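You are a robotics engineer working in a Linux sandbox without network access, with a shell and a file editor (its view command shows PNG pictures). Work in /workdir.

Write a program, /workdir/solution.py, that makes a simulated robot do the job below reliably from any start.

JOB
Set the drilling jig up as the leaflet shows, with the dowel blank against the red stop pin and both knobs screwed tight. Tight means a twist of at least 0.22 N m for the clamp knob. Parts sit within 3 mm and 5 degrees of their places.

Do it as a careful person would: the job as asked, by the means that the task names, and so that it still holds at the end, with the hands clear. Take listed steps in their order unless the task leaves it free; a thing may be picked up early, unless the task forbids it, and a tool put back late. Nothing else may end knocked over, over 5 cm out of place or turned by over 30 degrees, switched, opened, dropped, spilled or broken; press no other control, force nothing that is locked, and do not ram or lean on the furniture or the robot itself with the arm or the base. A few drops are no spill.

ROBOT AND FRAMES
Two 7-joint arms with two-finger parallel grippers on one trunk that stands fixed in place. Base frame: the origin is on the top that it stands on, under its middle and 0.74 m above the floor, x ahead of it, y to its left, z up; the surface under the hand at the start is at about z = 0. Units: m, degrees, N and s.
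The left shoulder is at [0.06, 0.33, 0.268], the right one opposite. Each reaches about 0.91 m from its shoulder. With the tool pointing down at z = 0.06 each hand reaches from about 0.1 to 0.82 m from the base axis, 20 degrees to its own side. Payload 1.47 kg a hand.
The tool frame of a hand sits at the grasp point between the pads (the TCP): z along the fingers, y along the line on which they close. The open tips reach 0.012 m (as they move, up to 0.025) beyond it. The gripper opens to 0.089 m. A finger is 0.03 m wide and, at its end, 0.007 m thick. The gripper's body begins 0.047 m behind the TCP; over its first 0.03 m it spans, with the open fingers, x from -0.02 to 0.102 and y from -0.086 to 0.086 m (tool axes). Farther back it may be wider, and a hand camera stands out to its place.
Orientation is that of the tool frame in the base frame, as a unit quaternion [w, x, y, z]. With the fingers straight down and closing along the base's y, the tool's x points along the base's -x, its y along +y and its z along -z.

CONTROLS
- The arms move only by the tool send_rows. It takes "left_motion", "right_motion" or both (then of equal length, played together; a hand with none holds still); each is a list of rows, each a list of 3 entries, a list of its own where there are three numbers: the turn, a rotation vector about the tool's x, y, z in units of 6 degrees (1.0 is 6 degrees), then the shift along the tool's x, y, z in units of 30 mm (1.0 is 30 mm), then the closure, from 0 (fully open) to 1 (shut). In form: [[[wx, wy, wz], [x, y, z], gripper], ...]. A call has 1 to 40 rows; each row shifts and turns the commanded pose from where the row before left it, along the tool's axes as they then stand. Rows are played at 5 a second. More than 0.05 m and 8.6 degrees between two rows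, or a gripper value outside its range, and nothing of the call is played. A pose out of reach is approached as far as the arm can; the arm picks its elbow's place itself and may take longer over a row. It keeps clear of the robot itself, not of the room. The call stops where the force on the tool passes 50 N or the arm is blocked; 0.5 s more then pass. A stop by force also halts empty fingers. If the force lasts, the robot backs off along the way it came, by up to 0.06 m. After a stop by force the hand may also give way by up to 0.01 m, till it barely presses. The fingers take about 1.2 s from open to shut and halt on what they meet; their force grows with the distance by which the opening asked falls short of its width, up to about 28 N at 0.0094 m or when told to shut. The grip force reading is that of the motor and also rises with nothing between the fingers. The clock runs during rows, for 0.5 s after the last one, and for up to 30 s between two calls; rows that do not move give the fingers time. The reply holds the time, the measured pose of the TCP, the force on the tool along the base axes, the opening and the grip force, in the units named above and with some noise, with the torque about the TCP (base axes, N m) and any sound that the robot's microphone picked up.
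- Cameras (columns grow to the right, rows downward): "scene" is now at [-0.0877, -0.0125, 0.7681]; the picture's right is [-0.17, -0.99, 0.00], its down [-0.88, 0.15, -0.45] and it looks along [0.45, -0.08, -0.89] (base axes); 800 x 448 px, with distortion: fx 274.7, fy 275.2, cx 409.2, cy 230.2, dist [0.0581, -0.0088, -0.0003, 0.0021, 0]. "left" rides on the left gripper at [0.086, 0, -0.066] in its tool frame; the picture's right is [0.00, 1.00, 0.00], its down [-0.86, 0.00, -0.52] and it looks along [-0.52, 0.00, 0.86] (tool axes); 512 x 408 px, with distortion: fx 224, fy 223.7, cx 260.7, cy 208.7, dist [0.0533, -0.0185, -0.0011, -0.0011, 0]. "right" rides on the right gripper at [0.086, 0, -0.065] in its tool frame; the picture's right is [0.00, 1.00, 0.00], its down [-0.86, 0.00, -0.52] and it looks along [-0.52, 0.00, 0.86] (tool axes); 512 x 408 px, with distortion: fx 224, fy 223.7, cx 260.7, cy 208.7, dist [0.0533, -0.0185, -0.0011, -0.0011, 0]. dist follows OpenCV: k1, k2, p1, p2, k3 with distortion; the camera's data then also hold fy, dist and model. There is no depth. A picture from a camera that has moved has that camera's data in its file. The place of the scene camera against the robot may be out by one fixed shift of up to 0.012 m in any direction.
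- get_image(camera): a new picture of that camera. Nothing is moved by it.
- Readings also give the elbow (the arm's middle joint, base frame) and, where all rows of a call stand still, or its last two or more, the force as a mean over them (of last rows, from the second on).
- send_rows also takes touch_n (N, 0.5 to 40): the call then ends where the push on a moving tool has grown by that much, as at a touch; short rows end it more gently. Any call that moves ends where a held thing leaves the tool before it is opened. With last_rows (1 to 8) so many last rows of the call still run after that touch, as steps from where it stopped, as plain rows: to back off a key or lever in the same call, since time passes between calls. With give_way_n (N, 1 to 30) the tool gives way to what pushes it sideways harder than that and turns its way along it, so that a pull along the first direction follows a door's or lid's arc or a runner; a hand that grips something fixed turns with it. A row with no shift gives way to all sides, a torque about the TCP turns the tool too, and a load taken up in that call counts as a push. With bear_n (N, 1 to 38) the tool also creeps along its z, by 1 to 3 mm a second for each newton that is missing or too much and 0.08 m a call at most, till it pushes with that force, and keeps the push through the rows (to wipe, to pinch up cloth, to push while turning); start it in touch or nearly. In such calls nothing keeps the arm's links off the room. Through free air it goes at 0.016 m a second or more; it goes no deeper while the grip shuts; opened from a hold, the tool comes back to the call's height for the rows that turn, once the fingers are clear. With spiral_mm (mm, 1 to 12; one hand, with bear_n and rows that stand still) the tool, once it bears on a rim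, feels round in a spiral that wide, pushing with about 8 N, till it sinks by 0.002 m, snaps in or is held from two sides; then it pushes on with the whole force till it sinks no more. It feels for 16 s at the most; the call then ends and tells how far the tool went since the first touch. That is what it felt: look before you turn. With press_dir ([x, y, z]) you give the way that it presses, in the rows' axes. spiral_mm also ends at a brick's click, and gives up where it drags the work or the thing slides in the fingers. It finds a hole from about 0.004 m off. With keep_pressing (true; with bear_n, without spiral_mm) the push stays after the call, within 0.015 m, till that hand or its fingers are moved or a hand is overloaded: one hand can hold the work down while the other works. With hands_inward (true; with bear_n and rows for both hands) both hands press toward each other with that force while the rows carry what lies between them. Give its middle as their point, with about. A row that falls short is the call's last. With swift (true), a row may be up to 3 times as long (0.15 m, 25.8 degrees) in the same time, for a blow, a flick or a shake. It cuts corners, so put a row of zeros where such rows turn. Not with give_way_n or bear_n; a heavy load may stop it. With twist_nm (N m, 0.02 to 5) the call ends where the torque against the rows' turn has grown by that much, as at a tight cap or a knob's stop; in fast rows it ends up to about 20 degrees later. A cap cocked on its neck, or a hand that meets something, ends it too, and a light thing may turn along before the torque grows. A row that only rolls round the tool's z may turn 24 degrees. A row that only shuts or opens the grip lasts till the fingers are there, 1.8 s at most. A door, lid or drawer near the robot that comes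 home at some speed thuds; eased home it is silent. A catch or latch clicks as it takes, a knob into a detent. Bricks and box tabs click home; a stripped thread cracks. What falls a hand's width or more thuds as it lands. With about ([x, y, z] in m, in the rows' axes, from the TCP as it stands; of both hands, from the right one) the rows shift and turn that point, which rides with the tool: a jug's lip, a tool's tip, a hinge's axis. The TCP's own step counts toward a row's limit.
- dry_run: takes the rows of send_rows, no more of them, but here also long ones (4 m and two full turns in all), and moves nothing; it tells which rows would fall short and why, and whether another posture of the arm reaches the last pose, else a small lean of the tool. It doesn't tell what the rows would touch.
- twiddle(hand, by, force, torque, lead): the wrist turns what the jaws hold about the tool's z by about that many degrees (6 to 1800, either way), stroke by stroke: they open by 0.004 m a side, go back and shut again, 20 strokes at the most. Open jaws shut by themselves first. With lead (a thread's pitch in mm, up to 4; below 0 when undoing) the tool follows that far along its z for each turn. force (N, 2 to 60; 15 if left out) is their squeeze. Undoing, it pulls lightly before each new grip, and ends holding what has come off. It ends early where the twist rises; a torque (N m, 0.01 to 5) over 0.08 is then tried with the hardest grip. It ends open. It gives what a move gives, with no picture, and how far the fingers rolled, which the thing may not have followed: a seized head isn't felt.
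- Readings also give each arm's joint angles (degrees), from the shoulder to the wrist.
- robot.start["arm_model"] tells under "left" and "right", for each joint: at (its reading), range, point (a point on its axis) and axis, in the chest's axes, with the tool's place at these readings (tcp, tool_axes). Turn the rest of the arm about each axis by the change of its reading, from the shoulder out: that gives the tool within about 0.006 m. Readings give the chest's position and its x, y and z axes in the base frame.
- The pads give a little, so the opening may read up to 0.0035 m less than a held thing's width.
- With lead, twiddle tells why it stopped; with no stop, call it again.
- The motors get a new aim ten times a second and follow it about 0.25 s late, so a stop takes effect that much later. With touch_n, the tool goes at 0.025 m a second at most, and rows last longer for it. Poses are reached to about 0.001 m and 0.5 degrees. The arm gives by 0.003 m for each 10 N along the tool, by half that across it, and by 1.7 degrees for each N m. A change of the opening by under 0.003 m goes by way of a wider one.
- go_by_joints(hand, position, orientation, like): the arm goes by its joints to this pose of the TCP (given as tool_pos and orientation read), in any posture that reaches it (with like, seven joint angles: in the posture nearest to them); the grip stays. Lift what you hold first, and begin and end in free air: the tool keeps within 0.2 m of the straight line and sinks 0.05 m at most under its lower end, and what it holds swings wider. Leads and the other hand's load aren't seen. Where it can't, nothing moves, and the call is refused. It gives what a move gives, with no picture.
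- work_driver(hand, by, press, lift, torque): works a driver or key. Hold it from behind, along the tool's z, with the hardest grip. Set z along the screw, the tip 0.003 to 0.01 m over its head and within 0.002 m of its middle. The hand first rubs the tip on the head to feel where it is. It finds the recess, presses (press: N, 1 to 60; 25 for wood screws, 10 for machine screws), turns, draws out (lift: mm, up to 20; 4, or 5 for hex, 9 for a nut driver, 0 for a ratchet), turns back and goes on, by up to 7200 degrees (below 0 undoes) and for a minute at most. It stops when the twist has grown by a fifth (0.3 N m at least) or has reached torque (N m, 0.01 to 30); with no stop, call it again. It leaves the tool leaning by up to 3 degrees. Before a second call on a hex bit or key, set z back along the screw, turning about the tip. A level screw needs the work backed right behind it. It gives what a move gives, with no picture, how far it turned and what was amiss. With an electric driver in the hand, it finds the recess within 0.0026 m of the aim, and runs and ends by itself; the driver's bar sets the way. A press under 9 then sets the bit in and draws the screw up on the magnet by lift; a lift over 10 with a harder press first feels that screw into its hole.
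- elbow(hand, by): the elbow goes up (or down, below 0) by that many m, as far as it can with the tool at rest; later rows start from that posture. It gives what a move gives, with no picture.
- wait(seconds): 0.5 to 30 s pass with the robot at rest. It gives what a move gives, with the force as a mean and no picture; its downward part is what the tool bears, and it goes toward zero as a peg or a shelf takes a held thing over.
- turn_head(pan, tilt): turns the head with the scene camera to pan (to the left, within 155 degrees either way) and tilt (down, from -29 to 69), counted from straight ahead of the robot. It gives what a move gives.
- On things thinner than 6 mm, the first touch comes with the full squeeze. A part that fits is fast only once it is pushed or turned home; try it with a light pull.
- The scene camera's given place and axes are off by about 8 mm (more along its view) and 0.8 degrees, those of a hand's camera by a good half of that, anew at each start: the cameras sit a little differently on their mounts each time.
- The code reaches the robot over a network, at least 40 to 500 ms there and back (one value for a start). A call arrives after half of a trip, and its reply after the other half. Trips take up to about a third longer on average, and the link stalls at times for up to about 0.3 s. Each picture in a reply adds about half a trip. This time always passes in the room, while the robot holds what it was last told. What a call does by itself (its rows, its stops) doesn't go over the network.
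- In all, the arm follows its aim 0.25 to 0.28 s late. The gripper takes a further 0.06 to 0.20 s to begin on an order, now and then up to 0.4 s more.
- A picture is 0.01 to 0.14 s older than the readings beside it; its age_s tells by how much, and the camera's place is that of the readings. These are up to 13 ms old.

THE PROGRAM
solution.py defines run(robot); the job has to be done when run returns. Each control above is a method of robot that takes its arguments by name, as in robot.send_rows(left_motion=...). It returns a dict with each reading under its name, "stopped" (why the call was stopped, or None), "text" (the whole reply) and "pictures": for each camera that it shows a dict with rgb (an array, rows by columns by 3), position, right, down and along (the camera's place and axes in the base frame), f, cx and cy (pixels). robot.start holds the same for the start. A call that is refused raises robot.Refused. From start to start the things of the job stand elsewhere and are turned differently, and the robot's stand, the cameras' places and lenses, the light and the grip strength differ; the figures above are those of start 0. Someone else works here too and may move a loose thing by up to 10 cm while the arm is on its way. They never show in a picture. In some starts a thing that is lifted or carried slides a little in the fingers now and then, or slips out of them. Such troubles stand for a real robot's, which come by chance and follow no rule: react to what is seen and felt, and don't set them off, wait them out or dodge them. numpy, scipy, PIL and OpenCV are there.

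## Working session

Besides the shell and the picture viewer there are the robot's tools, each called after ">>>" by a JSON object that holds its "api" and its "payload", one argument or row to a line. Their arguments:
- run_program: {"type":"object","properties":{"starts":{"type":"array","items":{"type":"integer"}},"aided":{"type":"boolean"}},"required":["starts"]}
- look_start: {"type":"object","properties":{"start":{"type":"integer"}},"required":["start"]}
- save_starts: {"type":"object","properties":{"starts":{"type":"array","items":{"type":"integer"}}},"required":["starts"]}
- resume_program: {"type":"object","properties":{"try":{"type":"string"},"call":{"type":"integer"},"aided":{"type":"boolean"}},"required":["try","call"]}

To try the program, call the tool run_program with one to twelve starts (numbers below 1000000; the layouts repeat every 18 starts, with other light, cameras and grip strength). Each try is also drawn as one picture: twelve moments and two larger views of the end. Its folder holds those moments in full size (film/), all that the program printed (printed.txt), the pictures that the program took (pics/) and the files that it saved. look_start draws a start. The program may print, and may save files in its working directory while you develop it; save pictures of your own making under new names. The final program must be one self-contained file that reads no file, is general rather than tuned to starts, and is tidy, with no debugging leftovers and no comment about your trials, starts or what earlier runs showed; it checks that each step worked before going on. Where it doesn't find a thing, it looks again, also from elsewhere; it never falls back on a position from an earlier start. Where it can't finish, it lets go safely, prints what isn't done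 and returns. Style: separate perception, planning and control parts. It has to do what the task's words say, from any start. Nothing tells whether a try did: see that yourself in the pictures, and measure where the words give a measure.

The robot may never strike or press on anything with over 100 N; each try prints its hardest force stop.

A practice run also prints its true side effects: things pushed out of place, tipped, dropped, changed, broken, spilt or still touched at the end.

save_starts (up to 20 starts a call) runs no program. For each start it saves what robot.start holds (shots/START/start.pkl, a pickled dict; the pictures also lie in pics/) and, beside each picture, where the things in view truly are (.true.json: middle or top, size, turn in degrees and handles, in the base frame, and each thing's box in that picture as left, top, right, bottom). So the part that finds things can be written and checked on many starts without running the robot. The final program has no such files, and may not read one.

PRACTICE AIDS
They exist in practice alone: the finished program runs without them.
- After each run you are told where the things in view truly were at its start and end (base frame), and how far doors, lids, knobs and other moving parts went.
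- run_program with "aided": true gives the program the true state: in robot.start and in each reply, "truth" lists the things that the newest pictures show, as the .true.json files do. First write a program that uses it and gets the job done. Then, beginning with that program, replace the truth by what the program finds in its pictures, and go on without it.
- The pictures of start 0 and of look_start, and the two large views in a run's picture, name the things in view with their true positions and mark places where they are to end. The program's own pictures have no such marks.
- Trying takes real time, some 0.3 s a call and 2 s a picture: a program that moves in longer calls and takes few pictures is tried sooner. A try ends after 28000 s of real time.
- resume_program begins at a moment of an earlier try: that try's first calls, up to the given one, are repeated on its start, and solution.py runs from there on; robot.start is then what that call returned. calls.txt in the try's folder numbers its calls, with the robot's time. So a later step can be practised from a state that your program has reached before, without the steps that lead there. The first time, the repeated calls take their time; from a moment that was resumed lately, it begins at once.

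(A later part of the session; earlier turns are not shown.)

```bash
cd /workdir && wc -l src/*.py dev/*.py && cat src/a_head.py src/b_shape.py src/c_parts.py
```

```text
   111 src/a_head.py
    92 src/b_shape.py
   213 src/c_parts.py
   120 src/d_view.py
    79 src/e_fit.py
   205 src/f_find.py
   114 src/g_kin.py
   170 src/h_plan.py
   126 src/i_hand.py
    63 src/j_crew.py
   178 src/k_job.py
     9 dev/build.py
    23 dev/c1.py
    18 dev/c2.py
    15 dev/c3.py
    62 dev/calib.py
    17 dev/e1.py
    24 dev/e2.py
    46 dev/e3.py
    55 dev/env.py
    10 dev/fake.py
    26 dev/k1.py
    51 dev/kin0.py
    49 dev/lib0.py
    12 dev/replay.py
    46 dev/shapes_p.py
    52 dev/tail.py
    44 dev/tools.py
    55 dev/x1.py
    37 dev/x2.py
  2122 total
"""Sets the drilling jig up as its leaflet shows and screws both clamp knobs tight.

Geometry:    frames, and the shapes of the kit's parts.
Perception:  finds the jig, the loose parts and the room in the hands' pictures, by fitting the shapes' edges.
Planning:    arm postures, grasps and paths that keep clear of the room.
Control:     guarded moves of one hand.
The job:     the leaflet's steps, each one checked before the next begins.

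Units are metres, radians and newtons. A pose is a 4 x 4 matrix in the robot's base frame unless stated.
"""
import itertools
from dataclasses import dataclass, field
from functools import cached_property

import cv2
import numpy as np
from scipy import ndimage
from scipy.optimize import least_squares
from scipy.spatial.transform import Rotation

MM = 0.001
DEG = np.pi / 180
UP = np.array([0.0, 0.0, 1.0])


# ======================================================================================================================
# Geometry
# ======================================================================================================================

def wrap(angle, period=2 * np.pi):
    return (angle + period / 2) % period - period / 2


def rot_y(angle):
    c, s = np.cos(angle), np.sin(angle)
    o = np.zeros_like(c)
    return np.stack([c, o, s, o, o + 1, o, -s, o, c], -1).reshape(np.shape(angle) + (3, 3))


def rot_z(angle):
    c, s = np.cos(angle), np.sin(angle)
    o = np.zeros_like(c)
    return np.stack([c, -s, o, s, c, o, o, o, o + 1], -1).reshape(np.shape(angle) + (3, 3))


def pose(position=(0, 0, 0), rotation=None):
    result = np.eye(4)
    result[:3, 3] = position
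    if rotation is not None:
        result[:3, :3] = rotation
    return result


def upright(x=0.0, y=0.0, z=0.0, yaw=0.0):
    return pose((x, y, z), rot_z(yaw))


def hanging(position, yaw):
    """The tool with its fingers straight down and its x axis (the camera's side) heading along yaw."""
    return pose(position, rot_z(yaw) @ np.diag([1.0, -1.0, -1.0]))


def nudge(values):
    """The pose for a shift and a rotation vector."""
    return pose(values[:3], Rotation.from_rotvec(values[3:]).as_matrix())


def inverse(frame):
    return pose(-frame[:3, :3].T @ frame[:3, 3], frame[:3, :3].T)


def shifted(frame, shift):
    return pose(frame[:3, 3] + shift, frame[:3, :3])


def carry(frame, points):
    return np.asarray(points) @ frame[:3, :3].T + frame[:3, 3]


def yaw_of(frame):
    return np.arctan2(frame[1, 0], frame[0, 0])


def tilt_of(frame):
    return np.arccos(np.clip(frame[2, 2], -1, 1))


def separation(first, second):
    """The distance and the angle between two poses."""
    return (np.linalg.norm(first[:3, 3] - second[:3, 3]),
            Rotation.from_matrix(first[:3, :3].T @ second[:3, :3]).magnitude())


def circle(radius, count):
    angles = np.arange(count) * 2 * np.pi / count
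    return np.reshape(radius, (-1, 1)) * np.c_[np.cos(angles), np.sin(angles)]


def rectangle(x0, x1, y0, y1):
    return np.array([[x0, y0], [x1, y0], [x1, y1], [x0, y1]], float)


def at_height(outline, z):
    return np.c_[outline, np.full(len(outline), z)]



def table_grid(x_range, y_range, step, z=0.0):
    """Points on a level, with rows along x and columns along y."""
    x, y = np.meshgrid(np.arange(*x_range, step), np.arange(*y_range, step), indexing="ij")
    return np.dstack([x, y, np.full(x.shape, z)])

class Shape:
    """A rigid thing as the edges that show in a picture and the convex solids that hide them. Built in millimetres."""

    def __init__(self, spacing=3.0):
        self.spacing = spacing
        self.points = np.zeros((0, 3))
        self.tangents = np.zeros((0, 3))
        self.rods = []
        self.solids = []
        self.hulls = []

    @property
    def corners(self):
        return np.vstack(self.hulls)

    def _add(self, points, tangents):
        self.points = np.vstack([self.points, points * MM])
        self.tangents = np.vstack([self.tangents, tangents / np.linalg.norm(tangents, axis=1, keepdims=True)])

    def _along(self, start, end):
        length = np.linalg.norm(np.subtract(end, start))
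        margin = min(1.5 / length, 0.4)
        share = np.linspace(margin, 1 - margin, max(2, round(length / self.spacing)))
        return start + share[:, None] * np.subtract(end, start)

    def line(self, start, end):
        points = self._along(start, end)
        self._add(points, np.tile(np.subtract(end, start), (len(points), 1)))

    def loop(self, corners):
        for start, end in zip(corners, np.roll(corners, -1, 0)):
            self.line(start, end)

    def curve(self, points):
        self._add(points, np.roll(points, -1, 0) - np.roll(points, 1, 0))

    def ring(self, x, y, z, radius, count=28):
        self.curve(at_height(circle(radius, count) + (x, y), z))

    def solid(self, near, far):
        """The convex prism between two like polygons."""
        corners = np.vstack([near, far]) * MM
        axis = far[0] - near[0]
        normals = np.vstack([np.cross(np.roll(near, -1, 0) - near, axis), axis, -axis])
        normals /= np.linalg.norm(normals, axis=1, keepdims=True)
        anchors = np.vstack([near, far[:1], near[:1]]) * MM
        normals *= np.sign(np.sum(normals * (anchors - corners.mean(0)), 1))[:, None]
        self.solids.append((normals, np.sum(normals * anchors, 1)))
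        self.hulls.append(corners)

    def block(self, outline, z0, z1):
        self.solid(at_height(outline, z0), at_height(outline, z1))

    def prism(self, near, far):
        """The edges of the prism between two like polygons, but for those of the near one."""
        self.loop(far)
        for start, end in zip(near, far):
            self.line(start, end)

    def rod(self, start, end, radius):
        """A round bar, whose outline depends on where it is seen from."""
        axis = np.subtract(end, start) / np.linalg.norm(np.subtract(end, start))
        across = np.cross(axis, (0, 1, 0))
        section = circle(radius, 16) @ np.array([across, np.cross(axis, across)])
        self.solid(start + section, end + section)
        self.rods.append((self._along(start, end) * MM, axis, radius * MM))

    def edges(self, eye):
        """Points on the edges and outlines that face the eye, and their directions."""
        points, tangents = [self.points], [self.tangents]
        for centres, axis, radius in self.rods:
            toward = eye - centres[0] - axis * ((eye - centres[0]) @ axis)
            reach = max(np.linalg.norm(toward), 1.01 * radius)
            for side in (1, -1):
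                sideways = side * np.sqrt(reach ** 2 - radius ** 2) * np.cross(axis, toward)
                points.append(centres + radius * (radius * toward + sideways) / reach ** 2)
                tangents.append(np.tile(axis, (len(centres), 1)))
        points, tangents = np.vstack(points), np.vstack(tangents)
        seen = ~self.hides(points, eye, -0.2 * MM)
        return points[seen], tangents[seen]

    def hides(self, points, eye, growth):
        """Which points lie in or behind the solids, grown by a margin."""
        hidden = np.zeros(len(points), bool)
        for normals, offsets in self.solids:
            closing = (eye - points) @ normals.T
            closing[np.abs(closing) < 1e-12] = 1e-12
            share = (offsets + growth - points @ normals.T) / closing
            hidden |= np.where(closing < 0, share, 0).max(1) < np.where(closing > 0, share, 1).min(1)
        return hidden



# The jig's frame has its origin on the table under the base's middle, and x toward the cradle's end.
PLATE_TOP, POCKET_FLOOR, POST_TOP, STUD_TOP, SOCKET_TOP = 17.75, 12.0, 60.65, 100.2, 26.4
CLAMP_X, STUD_Y, BUSHING_X, CRADLE_X, SOCKET_X = -46.3, 52.9, 19.0, 107.2, -122.3


def base_shape():
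    shape, plate = Shape(5), rectangle(-147, 147, -71.5, 71.5)
    shape.prism(at_height(plate, 0), at_height(plate, PLATE_TOP))
    shape.block(plate, 0, PLATE_TOP)
    for x, half in ((CLAMP_X, 42.7), (CRADLE_X, 15.6)):
        shape.loop(at_height(rectangle(x - half, x + half, -25.6, 25.6), PLATE_TOP))
    for side in (1, -1):
        post = rectangle(-17.6, 17.6, -15.7, 15.7) + (CLAMP_X, side * STUD_Y)
        shape.prism(at_height(post, PLATE_TOP), at_height(post, POST_TOP))
        shape.block(post, PLATE_TOP, POST_TOP)
        shape.rod((CLAMP_X, side * STUD_Y, POST_TOP), (CLAMP_X, side * STUD_Y, STUD_TOP - 0.5), 3.9)
        shape.ring(CLAMP_X, side * STUD_Y, STUD_TOP, 3.0, 12)
        for end in (1, -1):
            shape.ring(end * 132.2, side * 56.9, 18.1, 4.1, 12)
    shape.ring(SOCKET_X, 0, SOCKET_TOP, 10.7)
    shape.ring(SOCKET_X, 0, SOCKET_TOP, 6.45, 20)
    shape.block(circle(10.7, 12) + (SOCKET_X, 0), PLATE_TOP, SOCKET_TOP)
    return shape


def vee_shape(half_length):
    shape = Shape()
    profile = np.array([(-24.9, 0), (24.9, 0), (24.9, 28.8), (17.2, 28.8), (0, 11.7), (-17.2, 28.8), (-24.9, 28.8)])
    flank = np.array([(-2, 0), (24.9, 0), (24.9, 28.8), (17.2, 28.8), (-2, 9.7)])

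    def ends(outline):
        return [np.c_[np.full(len(outline), x), outline] for x in (-half_length, half_length)]

    shape.prism(*ends(profile))
    shape.loop(ends(profile)[0])
    for side in (1, -1):
        shape.solid(*ends(flank * (side, 1)))
    return shape


def bridge_shape():
    shape = Shape()
    half = np.array([(39.8, -20), (39.8, 20), (18, 20), (18, 68.8), (-18, 68.8), (-18, 20)])
    outline = np.vstack([half, -half])
    shape.prism(at_height(outline, 0), at_height(outline, 22))
    shape.block(rectangle(-39.8, 39.8, -20, 20), 0, 22)
    shape.block(rectangle(-18, 18, -68.8, 68.8), 0, 22)
    for side in (1, -1):
        shape.ring(side * BUSHING_X, 0, 22, 11.1)
        shape.ring(0, side * STUD_Y, 22, 4.4, 16)
    return shape


def knob_shape():
    shape = Shape()
    lobes = circle(15.33 + 1.36 * np.cos(6 * np.arange(48) * 2 * np.pi / 48), 48)
    shape.curve(at_height(lobes, 17.6))
    shape.curve(at_height(lobes, 3))
    shape.ring(0, 0, 17.6, 6.1, 20)
    shape.ring(0, 0, 17.6, 4.0, 16)
    shape.block(lobes[::8], 3, 17.6)
    shape.block(circle(6.1, 8), 0, 3)
    return shape


def bushing_shape():
    shape = Shape()
    shape.rod((0, 0, 21), (0, 0, 30), 13.7)
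    shape.rod((0, 0, 0), (0, 0, 21), 10.95)
    shape.ring(0, 0, 30, 13.7, 36)
    shape.ring(0, 0, 30.5, 8.15)
    shape.ring(0, 0, 21, 13.7)
    return shape


def washer_shape():
    shape = Shape()
    shape.ring(0, 0, 7.8, 13, 36)
    shape.ring(0, 0, 7.8, 4.3, 20)
    shape.block(circle(13, 16), 0, 7.8)
    return shape


def pin_shape():
    shape = Shape(2)
    shape.rod((0, 0, 36.5), (0, 0, 57), 5.9)
    shape.rod((0, 0, 0), (0, 0, 36.5), 5.9)
    shape.ring(0, 0, 57, 5.9, 20)
    shape.ring(0, 0, 36.5, 5.9, 20)
    return shape


def dowel_shape():
    shape = Shape(6)
    shape.rod((-127, 0, 16), (127, 0, 16), 16)
    for x in (-127, 127):
        shape.curve(np.c_[np.full(32, x), circle(16, 32) + (0, 16)])
    return shape


def box_shape(x, y, z):
    shape = Shape()
    shape.prism(*(at_height(rectangle(-x / 2, x / 2, -y / 2, y / 2), level) for level in (0, z)))
    shape.block(rectangle(-x / 2, x / 2, -y / 2, y / 2), 0, z)
    return shape


def leaflet_shape():
    """A standing leaflet, from the middle of its foot, with x into its face."""
    shape = Shape(12)
    left, right = (np.array([(0, y, 0), (195, y, 0), (150, y, 265), (140, y, 265)], float) for y in (210, -210))
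    shape.loop(np.array([left[0], left[3], right[3], right[0]]))
    shape.solid(left, right)
    return shape


def stand_shape():
    """The robot's own stand: its turntable, the plate on it and the pole that bears the head."""
    shape = Shape()
    shape.block(circle(64, 12) + (-5, 0), 0, 90)
    shape.block(rectangle(-60, 87, -32, 32), 0, 117)
    shape.rod((-10, 0, 110), (-160, 0, 740), 24)
    return shape


def finger_shape(gap):
    """The fingers and their links at this opening, in the tool's frame."""
    shape, half, tip = Shape(), gap / 2 / MM, tip_reach(gap) / MM
    for side in (1, -1):
        shape.block(rectangle(-15, 15, side * half, side * (half + 13)), tip - 50, tip)
        shape.block(rectangle(-16, 16, side * (half - 10), side * (half + 45)), -90, tip - 48)
    return shape


def tip_reach(gap):
    """How far the fingertips lie beyond the grasp point at this opening."""
    return np.interp(gap, [0.0, 0.012, 0.03, 0.053, 0.07, 0.089], [0.025, 0.025, 0.0243, 0.0215, 0.018, 0.012])


BASE, LEAFLET, STAND = base_shape(), leaflet_shape(), stand_shape()


@dataclass(frozen=True)
class Pinch:
    """A way to hold a standing part from above, in its own frame (mm and degrees)."""
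    tips: tuple     # the point midway between the fingertips
    heading: float  # of the tool's x axis
    width: float
    cost: float = 0.0

    @property
    def tool(self):
        return hanging(np.array(self.tips) * MM + tip_reach(self.width * MM) * UP, self.heading * DEG)


@dataclass(frozen=True, eq=False)
class Kind:
    """A sort of part. Its frame has the origin under its middle, as it stands in the jig."""
    name: str
    shape: Shape
    colour: str
    marks: list          # points (mm) that show in its colour from any side
    period: float        # the turn about z (degrees) that leaves it looking the same; 0 if any does
    pinches: tuple = ()
    perch: float = 0.0   # how high (mm) its holder keeps it above the table


def mirrored(x, y, z):
    return [(x, y, z), (-x, y, z), (x, -y, z), (-x, -y, z)]


JIG = Kind("base", BASE, "brown", mirrored(60, 40, 17), 360)
PIN_STAND = Kind("pin stand", box_shape(40, 40, 16), "pale wood", mirrored(13, 13, 12), 90)
BACKER = Kind("backer", vee_shape(41.8), "pale wood", mirrored(25, 15, 18), 180,
              (Pinch((0, 0, 8), 90, 83.6), Pinch((30, 0, 11), 0, 49.8, 2), Pinch((30, 0, 11), 180, 49.8, 2)))
CRADLE = Kind("tail cradle", vee_shape(14.9), "teal", mirrored(6, 16, 18), 180,
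              (Pinch((0, 0, 11), 0, 49.8), Pinch((0, 0, 8.5), 90, 29.8, 0.5)))
PIN = Kind("stop pin", pin_shape(), "red", [(0, 0, z) for z in (44, 48, 52)], 0, (Pinch((0, 0, 39), 0, 11.8),), 4)
DOWEL = Kind("dowel blank", dowel_shape(), "pale wood", [(x, 0, 16) for x in (-110, -30, 30, 110)], 180,
             (Pinch((7, 0, 8), 0, 32), Pinch((7, 0, 8), 180, 32)), 12)
BRIDGE = Kind("guide bridge", bridge_shape(), "pale wood", mirrored(10, 35, 11) + mirrored(34, 14, 11), 180,
              (Pinch((0, 0, 4), 90, 79.6), Pinch((0, 38, 4), 90, 36, 3), Pinch((0, 38, 4), -90, 36, 3)))
BUSHING = Kind("drill bushing", bushing_shape(), "grey", mirrored(8, 8, 26), 0, (Pinch((0, 0, 22), 0, 27.4),))
WASHER = Kind("washer", washer_shape(), "grey", mirrored(6, 6, 6), 0, (Pinch((0, 0, 1.3), 0, 26),))
KNOB = Kind("clamp knob", knob_shape(), "grey", mirrored(8, 8, 16), 60, (Pinch((0, 0, 4), 0, 29),))
DOWEL_REST = box_shape(174, 46, 12)


@dataclass(eq=False)
class Part:
    """One part of the kit, with its seat in the jig's frame (mm) and the height at which it meets what guides it."""
    kind: Kind
    seat: tuple
    entry: float
    frame: np.ndarray = None  # where it was last seen
    seated: bool = False


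def kit():
    """The parts in the order of the leaflet's steps."""
    dowel_foot = POCKET_FLOOR + 11.7 + 16 * (np.sqrt(2) - 1)
    bridge_foot = max(dowel_foot + 32, POST_TOP)
    bridge_top = bridge_foot + 22
    return [Part(BACKER, (CLAMP_X, 0, POCKET_FLOOR), PLATE_TOP),
            Part(CRADLE, (CRADLE_X, 0, POCKET_FLOOR), PLATE_TOP),
            Part(PIN, (SOCKET_X, 0, 8), SOCKET_TOP),
            Part(DOWEL, (SOCKET_X + 5.9 + 127, 0, dowel_foot), dowel_foot + 6),
            Part(BRIDGE, (CLAMP_X, 0, bridge_foot), STUD_TOP),
            *(Part(BUSHING, (CLAMP_X + x, 0, bridge_top - 21), bridge_top) for x in (-BUSHING_X, BUSHING_X)),
            *(Part(WASHER, (CLAMP_X, y, bridge_top), STUD_TOP) for y in (-STUD_Y, STUD_Y)),
            *(Part(KNOB, (CLAMP_X, y, bridge_top + 7.8), STUD_TOP) for y in (-STUD_Y, STUD_Y))]
```

```bash
cd /workdir && cat src/d_view.py src/e_fit.py
```

```text
# ======================================================================================================================
# Perception
# ======================================================================================================================

class Camera:
    """A lens, and where it sits on its tool."""

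    def __init__(self, picture, tool):
        self.focal = np.array([picture["f"], picture.get("fy", picture["f"])])
        self.centre = np.array([picture["cx"], picture["cy"]])
        self.distortion = np.array(picture.get("dist", np.zeros(5)), float)
        axes = np.c_[picture["right"], picture["down"], picture["along"]]
        self.mount = inverse(tool) @ pose(picture["position"], Rotation.from_matrix(axes).as_matrix())

    def project(self, points):
        """The pixels of points in the camera's frame; those behind it land far outside the picture."""
        flat = points[..., :2] / np.maximum(points[..., 2:], 1e-4)
        x, y = flat[..., 0], flat[..., 1]
        k1, k2, p1, p2, k3 = self.distortion
        r2 = np.minimum(x * x + y * y, 3.5)
        gain = 1 + r2 * (k1 + r2 * (k2 + r2 * k3))
        bent = np.stack([x * gain + 2 * p1 * x * y + p2 * (r2 + 2 * x * x),
                         y * gain + p1 * (r2 + 2 * y * y) + 2 * p2 * x * y], -1)
        return np.where(points[..., 2:] > 1e-4, np.clip(bent * self.focal + self.centre, -9e3, 9e3), -9e3)


class View:
    """One picture, with the pose of the tool that took it and the shapes and balls that may block its sight."""

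    def __init__(self, rgb, camera, tool, blockers=(), balls=np.zeros((0, 4))):
        self.rgb = np.asarray(rgb, np.float32)
        self.smooth = cv2.GaussianBlur(self.rgb, (0, 0), 0.7)
        self.camera, self.tool, self.blockers, self.balls = camera, tool, list(blockers), balls
        self._slopes = {}

    @property
    def eye(self):
        return self.tool @ self.camera.mount

    @cached_property
    def tones(self):
        """For each pixel its redness and yellowness, counted from the table's grey, and its brightness."""
        red, green, blue = np.moveaxis(np.log(self.smooth + 8), 2, 0)
        tones = np.dstack([red - green, green - blue, (red + green + blue) / 3])
        table = table_grid((0, 0.6), (-0.7, 0.5), 0.01).reshape(-1, 3)
        seen = sample(tones[..., :2], self.pixels(table[self.shows(table)]))
        tones[..., :2] -= np.median(np.vstack([seen[np.abs(seen - 0.02).max(1) < 0.13], (0, 0)]), 0)
        return tones

    def pixels(self, points):
        return self.camera.project(carry(inverse(self.eye), points))

    def shows(self, points, blockers=()):
        """Which points are inside the picture and not blocked."""
        pixels, eye = self.pixels(points), self.eye[:3, 3]
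        seen = np.all((pixels > 3) & (pixels < np.array(self.rgb.shape[1::-1]) - 4), 1)
        rays, centres = points[seen] - eye, self.balls[:, :3] - eye
        lengths = np.linalg.norm(rays, axis=1, keepdims=True)
        nearest = rays @ centres.T / lengths
        pierced = np.sum(centres ** 2, 1) - nearest ** 2 < self.balls[:, 3] ** 2
        seen[seen] = ~np.any(pierced & (nearest > 0) & (nearest < lengths), 1)
        for shape, frame in [*self.blockers, *blockers]:
            back = inverse(frame)
            seen[seen] = ~shape.hides(carry(back, points[seen]), carry(back, eye), 1 * MM)
        return seen

    def edges(self, shape, frame, blockers=()):
        """The shape's edge points in sight (in its own frame), their pixels and the edges' normals in the picture."""
        points, tangents = shape.edges(carry(inverse(frame), self.eye[:3, 3]))
        seen = self.shows(carry(frame, points), blockers)
        points, tangents = points[seen], tangents[seen]
        pixels = self.pixels(carry(frame, points))
        steps = self.pixels(carry(frame, points + 0.1 * MM * tangents)) - pixels
        normals = steps[:, ::-1] * (1, -1) / (np.linalg.norm(steps, axis=1, keepdims=True) + 1e-12)
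        return points, pixels, normals

    def edginess(self, pixels, normals, blur):
        """How clearly the picture has an edge with these normals at these pixels (-1 to 1)."""
        if blur not in self._slopes:
            soft = cv2.GaussianBlur(self.rgb, (0, 0), blur)
            gx, gy = (cv2.Sobel(soft, -1, *order, scale=max(blur, 1) / 8) for order in ((1, 0), (0, 1)))
            xx, xy, yy = (gx * gx).sum(2), (gx * gy).sum(2), (gy * gy).sum(2)
            self._slopes[blur] = np.dstack([xx - yy, 2 * xy]) / (xx + yy + EDGE_CONTRAST ** 2)[..., None]
        slopes = sample(self._slopes[blur], pixels, cv2.INTER_LINEAR)
        nx, ny = normals[..., 0], normals[..., 1]
        return slopes[..., 0] * (nx * nx - ny * ny) + slopes[..., 1] * 2 * nx * ny

    def contrast(self, pixels, normals):
        """The change of colour per pixel along the normals."""
        first, second = sample(self.smooth, pixels - 0.6 * normals), sample(self.smooth, pixels + 0.6 * normals)
        return np.linalg.norm(second - first, axis=-1) / 1.2

    def nearest_edges(self, pixels, normals, reach):
        """How far along each normal the picture's best edge within reach lies, and how distinct it is (0 to 1)."""
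        step = 0.25 if reach < 5 else 0.5
        offsets = np.arange(-reach - step, reach + 1.5 * step, step)
        spots = pixels[:, None] + offsets[:, None] * normals[:, None]
        profile = self.contrast(spots, normals[:, None])
        inner = profile[:, 1:-1]
        peaks = (inner >= profile[:, :-2]) & (inner > profile[:, 2:])
        merit = np.sqrt(inner) * peaks * np.exp(-(offsets[1:-1] / reach) ** 2)
        rows, best = np.arange(len(pixels)), merit.argmax(1) + 1
        before, top, after = profile[rows, best - 1], profile[rows, best], profile[rows, best + 1]
        fine = np.clip((after - before) / np.maximum(4 * top - 2 * before - 2 * after, 1e-6), -0.5, 0.5)
        distinct = top ** 2 / (top ** 2 + EDGE_CONTRAST ** 2) * (merit.max(1) > 0)
        return offsets[best] + step * fine, distinct


EDGE_CONTRAST = 6.0


def sample(image, pixels, interpolation=cv2.INTER_CUBIC):
    """The image's values at pixels with fractions."""
    flat = np.reshape(pixels, (-1, 2)).astype(np.float32)
    padded = np.zeros((len(flat) // 1024 + 1, 1024, 2), np.float32)
    padded.reshape(-1, 2)[:len(flat)] = flat
    values = cv2.remap(image, padded, None, interpolation, borderMode=cv2.BORDER_REPLICATE)
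    return values.reshape((-1,) + image.shape[2:])[:len(flat)].reshape(np.shape(pixels)[:-1] + image.shape[2:])



def fit_edges(views, shape, place, spread, reaches, blockers=()):
    """The values, starting from zero, for which place(values, view) lays the shape's edges on those of the pictures.

    spread is how far each value is expected to stray; the edges are sought within each of the reaches (px) in turn.
    """
    spread = np.maximum(spread, 1e-7)
    values = np.zeros(len(spread))
    for reach in reaches:
        matches = []
        for view in views:
            points, pixels, normals = view.edges(shape, place(values, view), blockers)
            if len(points):
                offsets, distinct = view.nearest_edges(pixels, normals, reach)
                matches.append((view, points, pixels + offsets[:, None] * normals, normals, distinct))
        if not matches:
            break

        def misses(trial):
            return np.concatenate([np.sum((view.pixels(carry(place(trial, view), points)) - found) * normals, 1)
                                   for view, points, found, normals, _ in matches])

        miss = misses(values)
        slopes = np.stack([(misses(values + 0.01 * step) - miss) / 0.01 for step in np.diag(spread)], 1)
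        trust = np.concatenate([match[4] for match in matches])
        change = np.zeros(len(spread))
        for scale in (1.0, 0.6, 0.4, 0.3, 0.3):
            weights = trust / (1 + ((miss + slopes @ change) / (scale * reach)) ** 2) ** 2
            change = -np.linalg.solve(slopes.T @ (weights[:, None] * slopes) + np.eye(len(spread)),
                                      slopes.T @ (weights * miss) + values / spread)
        values = values + change * spread
    return values


def agreement(views, shape, frame, blockers=(), slack=1.5):
    """How well the pictures show the shape at this pose: near 0 for chance, near 1 where all its edges are there."""
    scores = []
    for view in views:
        _, pixels, normals = view.edges(shape, frame, blockers)
        if len(pixels):
            offsets, _ = view.nearest_edges(pixels, normals, slack)
            edginess = view.edginess(pixels + offsets[:, None] * normals, normals, 0.8)
            scores.extend(edginess * np.exp(-(offsets / slack) ** 2))
    return float(np.sum(scores) / max(len(scores), 0.5 * len(shape.points)))


def search(views, shape, frames, reach, step, blockers=(), keep=3, axes=np.eye(3)[:2]):
    """The poses that best match the pictures among the frames, each slid over a grid along two axes."""
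    ticks = np.arange(-round(reach / step), round(reach / step) + 1) * step
    shifts = np.stack(np.meshgrid(ticks, ticks), -1).reshape(-1, 2) @ axes
    found = []
    for frame in frames:
        total, count = np.zeros(len(shifts)), 0
        for view in views:
            points, _, normals = view.edges(shape, frame, blockers)
            some = slice(None, None, len(shape.points) // 150 + 1)
            if len(points):
                distance = np.linalg.norm(frame[:3, 3] - view.eye[:3, 3])
                blur = float(np.clip(round(step * view.camera.focal[0] / distance) / 2, 1, 4))
                pixels = view.pixels(carry(frame, points[some]) + shifts[:, None])
                total += view.edginess(pixels, normals[some], blur).sum(1)
                count += pixels.shape[1]
        scores = total.reshape(len(ticks), -1) / (count + 20)
        peaks = np.flatnonzero(scores == ndimage.maximum_filter(scores, 3))
        found += [(scores.flat[peak], frame, shifts[peak]) for peak in peaks]
    return [shifted(frame, shift) for _, frame, shift in sorted(found, key=lambda item: -item[0])[:keep]]


def refine(views, shape, frame, spread, blockers=(), reaches=(4, 3, 2, 1.5), axes=np.eye(3)):
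    """The pose near the frame that fits the pictures best, and its agreement.

    spread is how far it may stray along, and then about, the axes.
    """
    def place(values, _=None):
        return pose(frame[:3, 3] + values[:3] @ axes, Rotation.from_rotvec(values[3:] @ axes).as_matrix() @ frame[:3, :3])

    best = place(fit_edges(views, shape, place, spread, reaches, blockers))
    return best, agreement(views, shape, best, blockers)
```

```bash
cd /workdir && cat src/f_find.py
```

```text
def has_colour(tones, colour):
    red, yellow = tones[..., 0], tones[..., 1]
    (least_red, most_red), (least_yellow, most_yellow) = COLOURS[colour]
    return (red > least_red) & (red < most_red) & (yellow > least_yellow) & (yellow < most_yellow)


COLOURS = {"brown": ((0.15, 0.45), (0.07, 0.4)), "pale wood": ((-0.06, 0.26), (0.07, 0.42)),
           "teal": ((-2, -0.2), (-0.3, 0.2)), "red": ((0.5, 3), (-0.2, 0.5)), "grey": ((-0.1, 0.12), (-0.1, 0.14))}


def cue(view, colour):
    """Where the picture may show a thing of this colour; on the grey table, grey things show by their edges."""
    coloured = has_colour(view.tones, colour).astype(np.float32)
    if colour != "grey":
        return coloured
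    slope = ndimage.gaussian_gradient_magnitude(view.tones[..., 2], 0.8)
    return cv2.erode(coloured, np.ones((3, 3))) * np.clip(slope / 0.04 - 0.3, 0, 1)


def mosaic(views, grid, value, blockers=(), unseen=0.0):
    """For each point of the grid, the mean of value(view, points) over the views that show it."""
    points = grid.reshape(-1, 3)
    total, count = np.full(len(points), 1e-3 * unseen), np.full(len(points), 1e-3)
    for view in views:
        seen = view.shows(points, blockers)
        total[seen] += value(view, points[seen])
        count += seen
    return (total / count).reshape(grid.shape[:2])


def peaks(scores, grid, apart, count):
    """The grid's cells with the highest scores above zero, each one a distance apart from the better ones."""
    scores, found = scores.copy(), []
    while len(found) < count and scores.max() > 0:
        found.append(np.unravel_index(scores.argmax(), scores.shape))
        scores[np.linalg.norm(grid - grid[found[-1]], axis=2) < apart] = 0
    return found


def footprint_filter(shape, frame, step):
    """Weights on a level grid that reward the shape's footprint, and count a margin round it against it."""
    corners = [carry(frame, solid)[:, :2] - frame[:2, 3] for solid in shape.hulls]
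    half = int((np.abs(np.vstack(corners)).max() + 12 * MM) / step) + 1
    inside = np.zeros((2 * half + 1,) * 2, np.uint8)
    for solid in corners:
        cv2.fillConvexPoly(inside, cv2.convexHull(np.int32(16 * (solid[:, ::-1] / step + half))), 1, shift=4)
    beyond = ndimage.distance_transform_edt(1 - inside) * step
    margin = (beyond > 4 * MM) & (beyond <= 12 * MM)
    return np.float32(inside / inside.sum() - 0.6 * margin / margin.sum())


def turn_step(shape):
    """The turn that moves the shape's farthest corner by a few millimetres."""
    return min(6 * MM / np.linalg.norm(shape.corners - shape.corners.mean(0), axis=1).max(), 15 * DEG)


def period_of(kind, frame):
    """The turn about the vertical that leaves a part in this pose looking the same."""
    return kind.period * DEG if abs(frame[2, 2]) > 0.99 else 2 * np.pi


def spots(views, kind, rest, area, count, blockers=()):
    """The likeliest poses of a part in an area, going by its colour and footprint; rest gives its height and tilt."""
    step = 3 * MM
    grid = table_grid(*area, step, carry(rest, np.array(kind.marks) * MM)[:, 2].mean())
    cues = {view: cue(view, kind.colour) for view in views}
    share = np.float32(mosaic(views, grid, lambda view, points: sample(cues[view], view.pixels(points)), blockers))
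    frames = [upright(yaw=yaw) @ rest for yaw in np.arange(0, period_of(kind, rest) + 1e-3, turn_step(kind.shape))]
    scores = np.array([cv2.filter2D(share, -1, footprint_filter(kind.shape, frame, step)) for frame in frames])
    return [shifted(frames[scores[:, row, column].argmax()], grid[row, column] * (1, 1, 0))
            for row, column in peaks(scores.max(0) - 0.04, grid, 0.02, count)]


def likeness(views, kind, frame, blockers=()):
    """How well the pictures show the part at this pose, in its edges and in its colour (0 to 1)."""
    marks = carry(frame, np.array(kind.marks) * MM)
    tones = np.vstack([sample(view.tones, view.pixels(marks))[view.shows(marks, blockers)] for view in views])
    coloured = np.mean(has_colour(tones, kind.colour)) if len(tones) else 0.0
    return agreement(views, kind.shape, frame, blockers) * min(0.3 + 1.4 * coloured, 1)


def pinpoint(views, kind, guess, reach, swing, blockers=()):
    """The part's pose within reach and swing of a guess that has its height and tilt, and how like it the pictures are."""
    swing, step = min(swing, period_of(kind, guess) / 2), turn_step(kind.shape)
    turns = np.arange(-round(swing / step), round(swing / step) + 1) * step
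    frames = [pose(guess[:3, 3], rot_z(turn) @ guess[:3, :3]) for turn in turns]
    grain = np.clip(min(np.linalg.norm(view.eye[:3, 3] - guess[:3, 3]) for view in views) / 100, 1.5 * MM, 3 * MM)
    fits = [refine(views, kind.shape, frame, [3 * MM, 3 * MM, 0, 0, 0, min(swing, 0.1)], blockers, (3, 2, 1.5, 1.5))[0]
            for frame in search(views, kind.shape, frames, reach, grain, blockers)]
    return max([(frame, likeness(views, kind, frame, blockers)) for frame in fits], key=lambda fit: fit[1])


def find_in_hand(view, kind, guess, blockers):
    """The pose of a held part, which may have slid or swung between the pads, and how like it the picture is."""
    axes, pads = view.tool[:3, :3].T, carry(view.tool, (0, 0, 0.012))
    frames = [pose(pads) @ nudge(np.r_[0, 0, 0, swing * DEG * axes[1]]) @ pose(-pads) @ guess
              for swing in range(-24, 25, 4)]
    spread = [1.5 * MM, 0.3 * MM, 1.5 * MM, 0.002, 0.02, 0.002]
    fits = []
    for frame in [guess] + search([view], kind.shape, frames, 0.012, 1.5 * MM, blockers, 4, axes[::2]):
        frame = refine([view], kind.shape, frame, spread, blockers, (4, 3, 2, 1.5, 1.5), axes)[0]
        fits.append((frame, likeness([view], kind, frame, blockers)))
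    dbg('   in hand', *[fmt(inverse(guess) @ f) + ' %.2f' % s for f, s in fits[:3]])  #dbg
    best = max(fits, key=lambda fit: fit[1])
    return best if best[1] > fits[0][1] + 0.05 else fits[0]


def find_parts(views, kind, rest, area, blockers=()):
    """The places in the area that look like the part, as poses and likenesses, the best first."""
    guesses = spots(views, kind, rest, area, 25 if kind.colour == "grey" else 6, blockers)
    swing = (6 if kind is DOWEL else 60) * DEG
    fits, found = [pinpoint(views, kind, guess, 0.012, swing, blockers) for guess in guesses], []
    for frame, score in sorted(fits, key=lambda fit: -fit[1]):
        if all(separation(frame, other)[0] > 0.02 for other, _ in found):
            found.append((frame, score))
    return found


def find_wall(views, blockers):
    """The y of the table's right-hand edge, where the wall begins."""
    grid = table_grid((0.1, 0.6), (-1.1, -0.41), 2 * MM)[::3, ::-1]

    def change(view, points):
        pixels = view.pixels(points)
        along = view.pixels(points + (MM, 0, 0)) - pixels
        return view.contrast(pixels, along[:, ::-1] * (1, -1) / np.linalg.norm(along, axis=1, keepdims=True))

    edges = []
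    for view in views:
        changes = mosaic([view], grid, change, blockers, unseen=-1)
        lines = [y for y, line in zip(grid[0, :, 1], changes.T)
                 if np.sum(line >= 0) > 25 and np.percentile(line[line >= 0], 35) > 4]
        edges += lines[:1]
    dbg('   wall', np.array(edges) / MM)  #dbg
    return float(np.median(edges)) if edges else None


def find_leaflets(views):
    """The leaflets that stand at the back of the table: each shows as a long step from its grey to paper white."""
    step = 4 * MM
    grid = table_grid((0.25, 0.7), (-1.0, 1.0), step)

    def rises(view, points):
        table, paper = (sample(view.tones, view.pixels(points + (x * MM, 0, 0))) for x in (-9, 9))
        return (paper[:, 2] - table[:, 2] > 0.15) & has_colour(paper, "grey")

    foot = ndimage.maximum_filter1d(mosaic(views, grid, rises, unseen=0.3), 3, 0)
    inner, outer = (ndimage.uniform_filter1d(foot, round(width / step), 1) for width in (0.42, 0.54))
    scores = ndimage.gaussian_filter(2 * inner - 0.54 / 0.42 * outer, 1.5)
    found = [pose(grid[cell]) for cell in peaks(scores - 0.35, grid, 0.42, 2)]
    dbg('   leaflets', [fmt(f)[:13] for f in found], [scores.flat[np.linalg.norm(grid - f[:3, 3], axis=2).argmin()].round(2) for f in found])  #dbg
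    return [refine(views, LEAFLET, frame, [4 * MM, 10 * MM, 0, 0, 0, 0.02], reaches=(8, 6, 4, 3))[0] for frame in found]


def find_base(views):
    """The jig's base, to a centimetre or so."""
    guesses = []
    for spot in spots(views, JIG, np.eye(4), ((0.0, 0.7), (-0.7, 0.5)), 1):
        for end in (0, 180):
            frames = [spot @ upright(yaw=(end + turn) * DEG) for turn in range(-15, 16, 3)]
            guesses += search(views, BASE, frames, 0.06, 0.006)
    best, most = None, 0.4
    for guess in guesses:
        fits = [refine([view], BASE, guess, [0.01] * 3 + [0.005, 0.005, 0.03], reaches=(6, 4, 3, 2)) for view in views]
        frame, score = max(fits, key=lambda fit: fit[1])
        if score > most:
            best, most = upright(*frame[:2, 3], 0, yaw_of(frame)), score
    dbg('   base', best is not None and fmt(best), round(most, 2))  #dbg
    return best


def calibrate(views, base, base_known):
    """Sets the mount of the views' camera so that all of them see the base at one place, which is returned."""
    camera, corners = views[0].camera, BASE.corners[::5]
    sightings = []
    for view in views:
        guesses = search([view], BASE, [base @ upright(yaw=yaw * DEG) for yaw in (-2, 0, 2)], 0.024, 0.003)
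        fits = [refine([view], BASE, guess, [0.005] * 3 + [0.01] * 3, reaches=(6, 4, 3, 2, 1.5)) for guess in guesses]
        frame, score = max(fits, key=lambda fit: fit[1], default=(base, 0))
        dbg('   sighting', fmt(frame), round(score, 2))  #dbg
        if score > 0.35 and len(view.edges(BASE, frame)[0]) > 0.25 * len(BASE.points):
            sightings.append((view, inverse(view.eye) @ frame))
    if len(sightings) < 3:
        return None
    spread = np.array([4 * MM] * 3 + [0.7 * DEG] * 3 + [1e-5 if base_known else 0.02] * 3)

    def moved_base(values):
        return base @ upright(values[6], values[7], 0, values[8])

    def misses(values):
        gaps = [carry(view.eye @ nudge(values[:6]) @ seen, corners) - carry(moved_base(values), corners)
                for view, seen in sightings]
        return np.r_[np.ravel(gaps) / MM, values / spread]

    values = least_squares(misses, np.zeros(9), loss="soft_l1", x_scale=spread).x
    camera.mount, base = camera.mount @ nudge(values[:6]), moved_base(values)
    dbg('   handeye', values[:3] / MM, values[3:6] / DEG, fmt(base))  #dbg
    views = [view for view, _ in sightings]
    values = fit_edges(views, BASE, lambda trial, view: view.eye @ inverse(view.eye @ nudge(trial[:6])) @ moved_base(trial),
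                       spread, (3, 2, 1.5, 1.5))
    camera.mount, base = camera.mount @ nudge(values[:6]), moved_base(values)
    dbg('   joint', values[:3] / MM, values[3:6] / DEG, fmt(base), [round(agreement([v], BASE, base), 2) for v in views])  #dbg
    return base if agreement(views, BASE, base) > 0.4 else None
```

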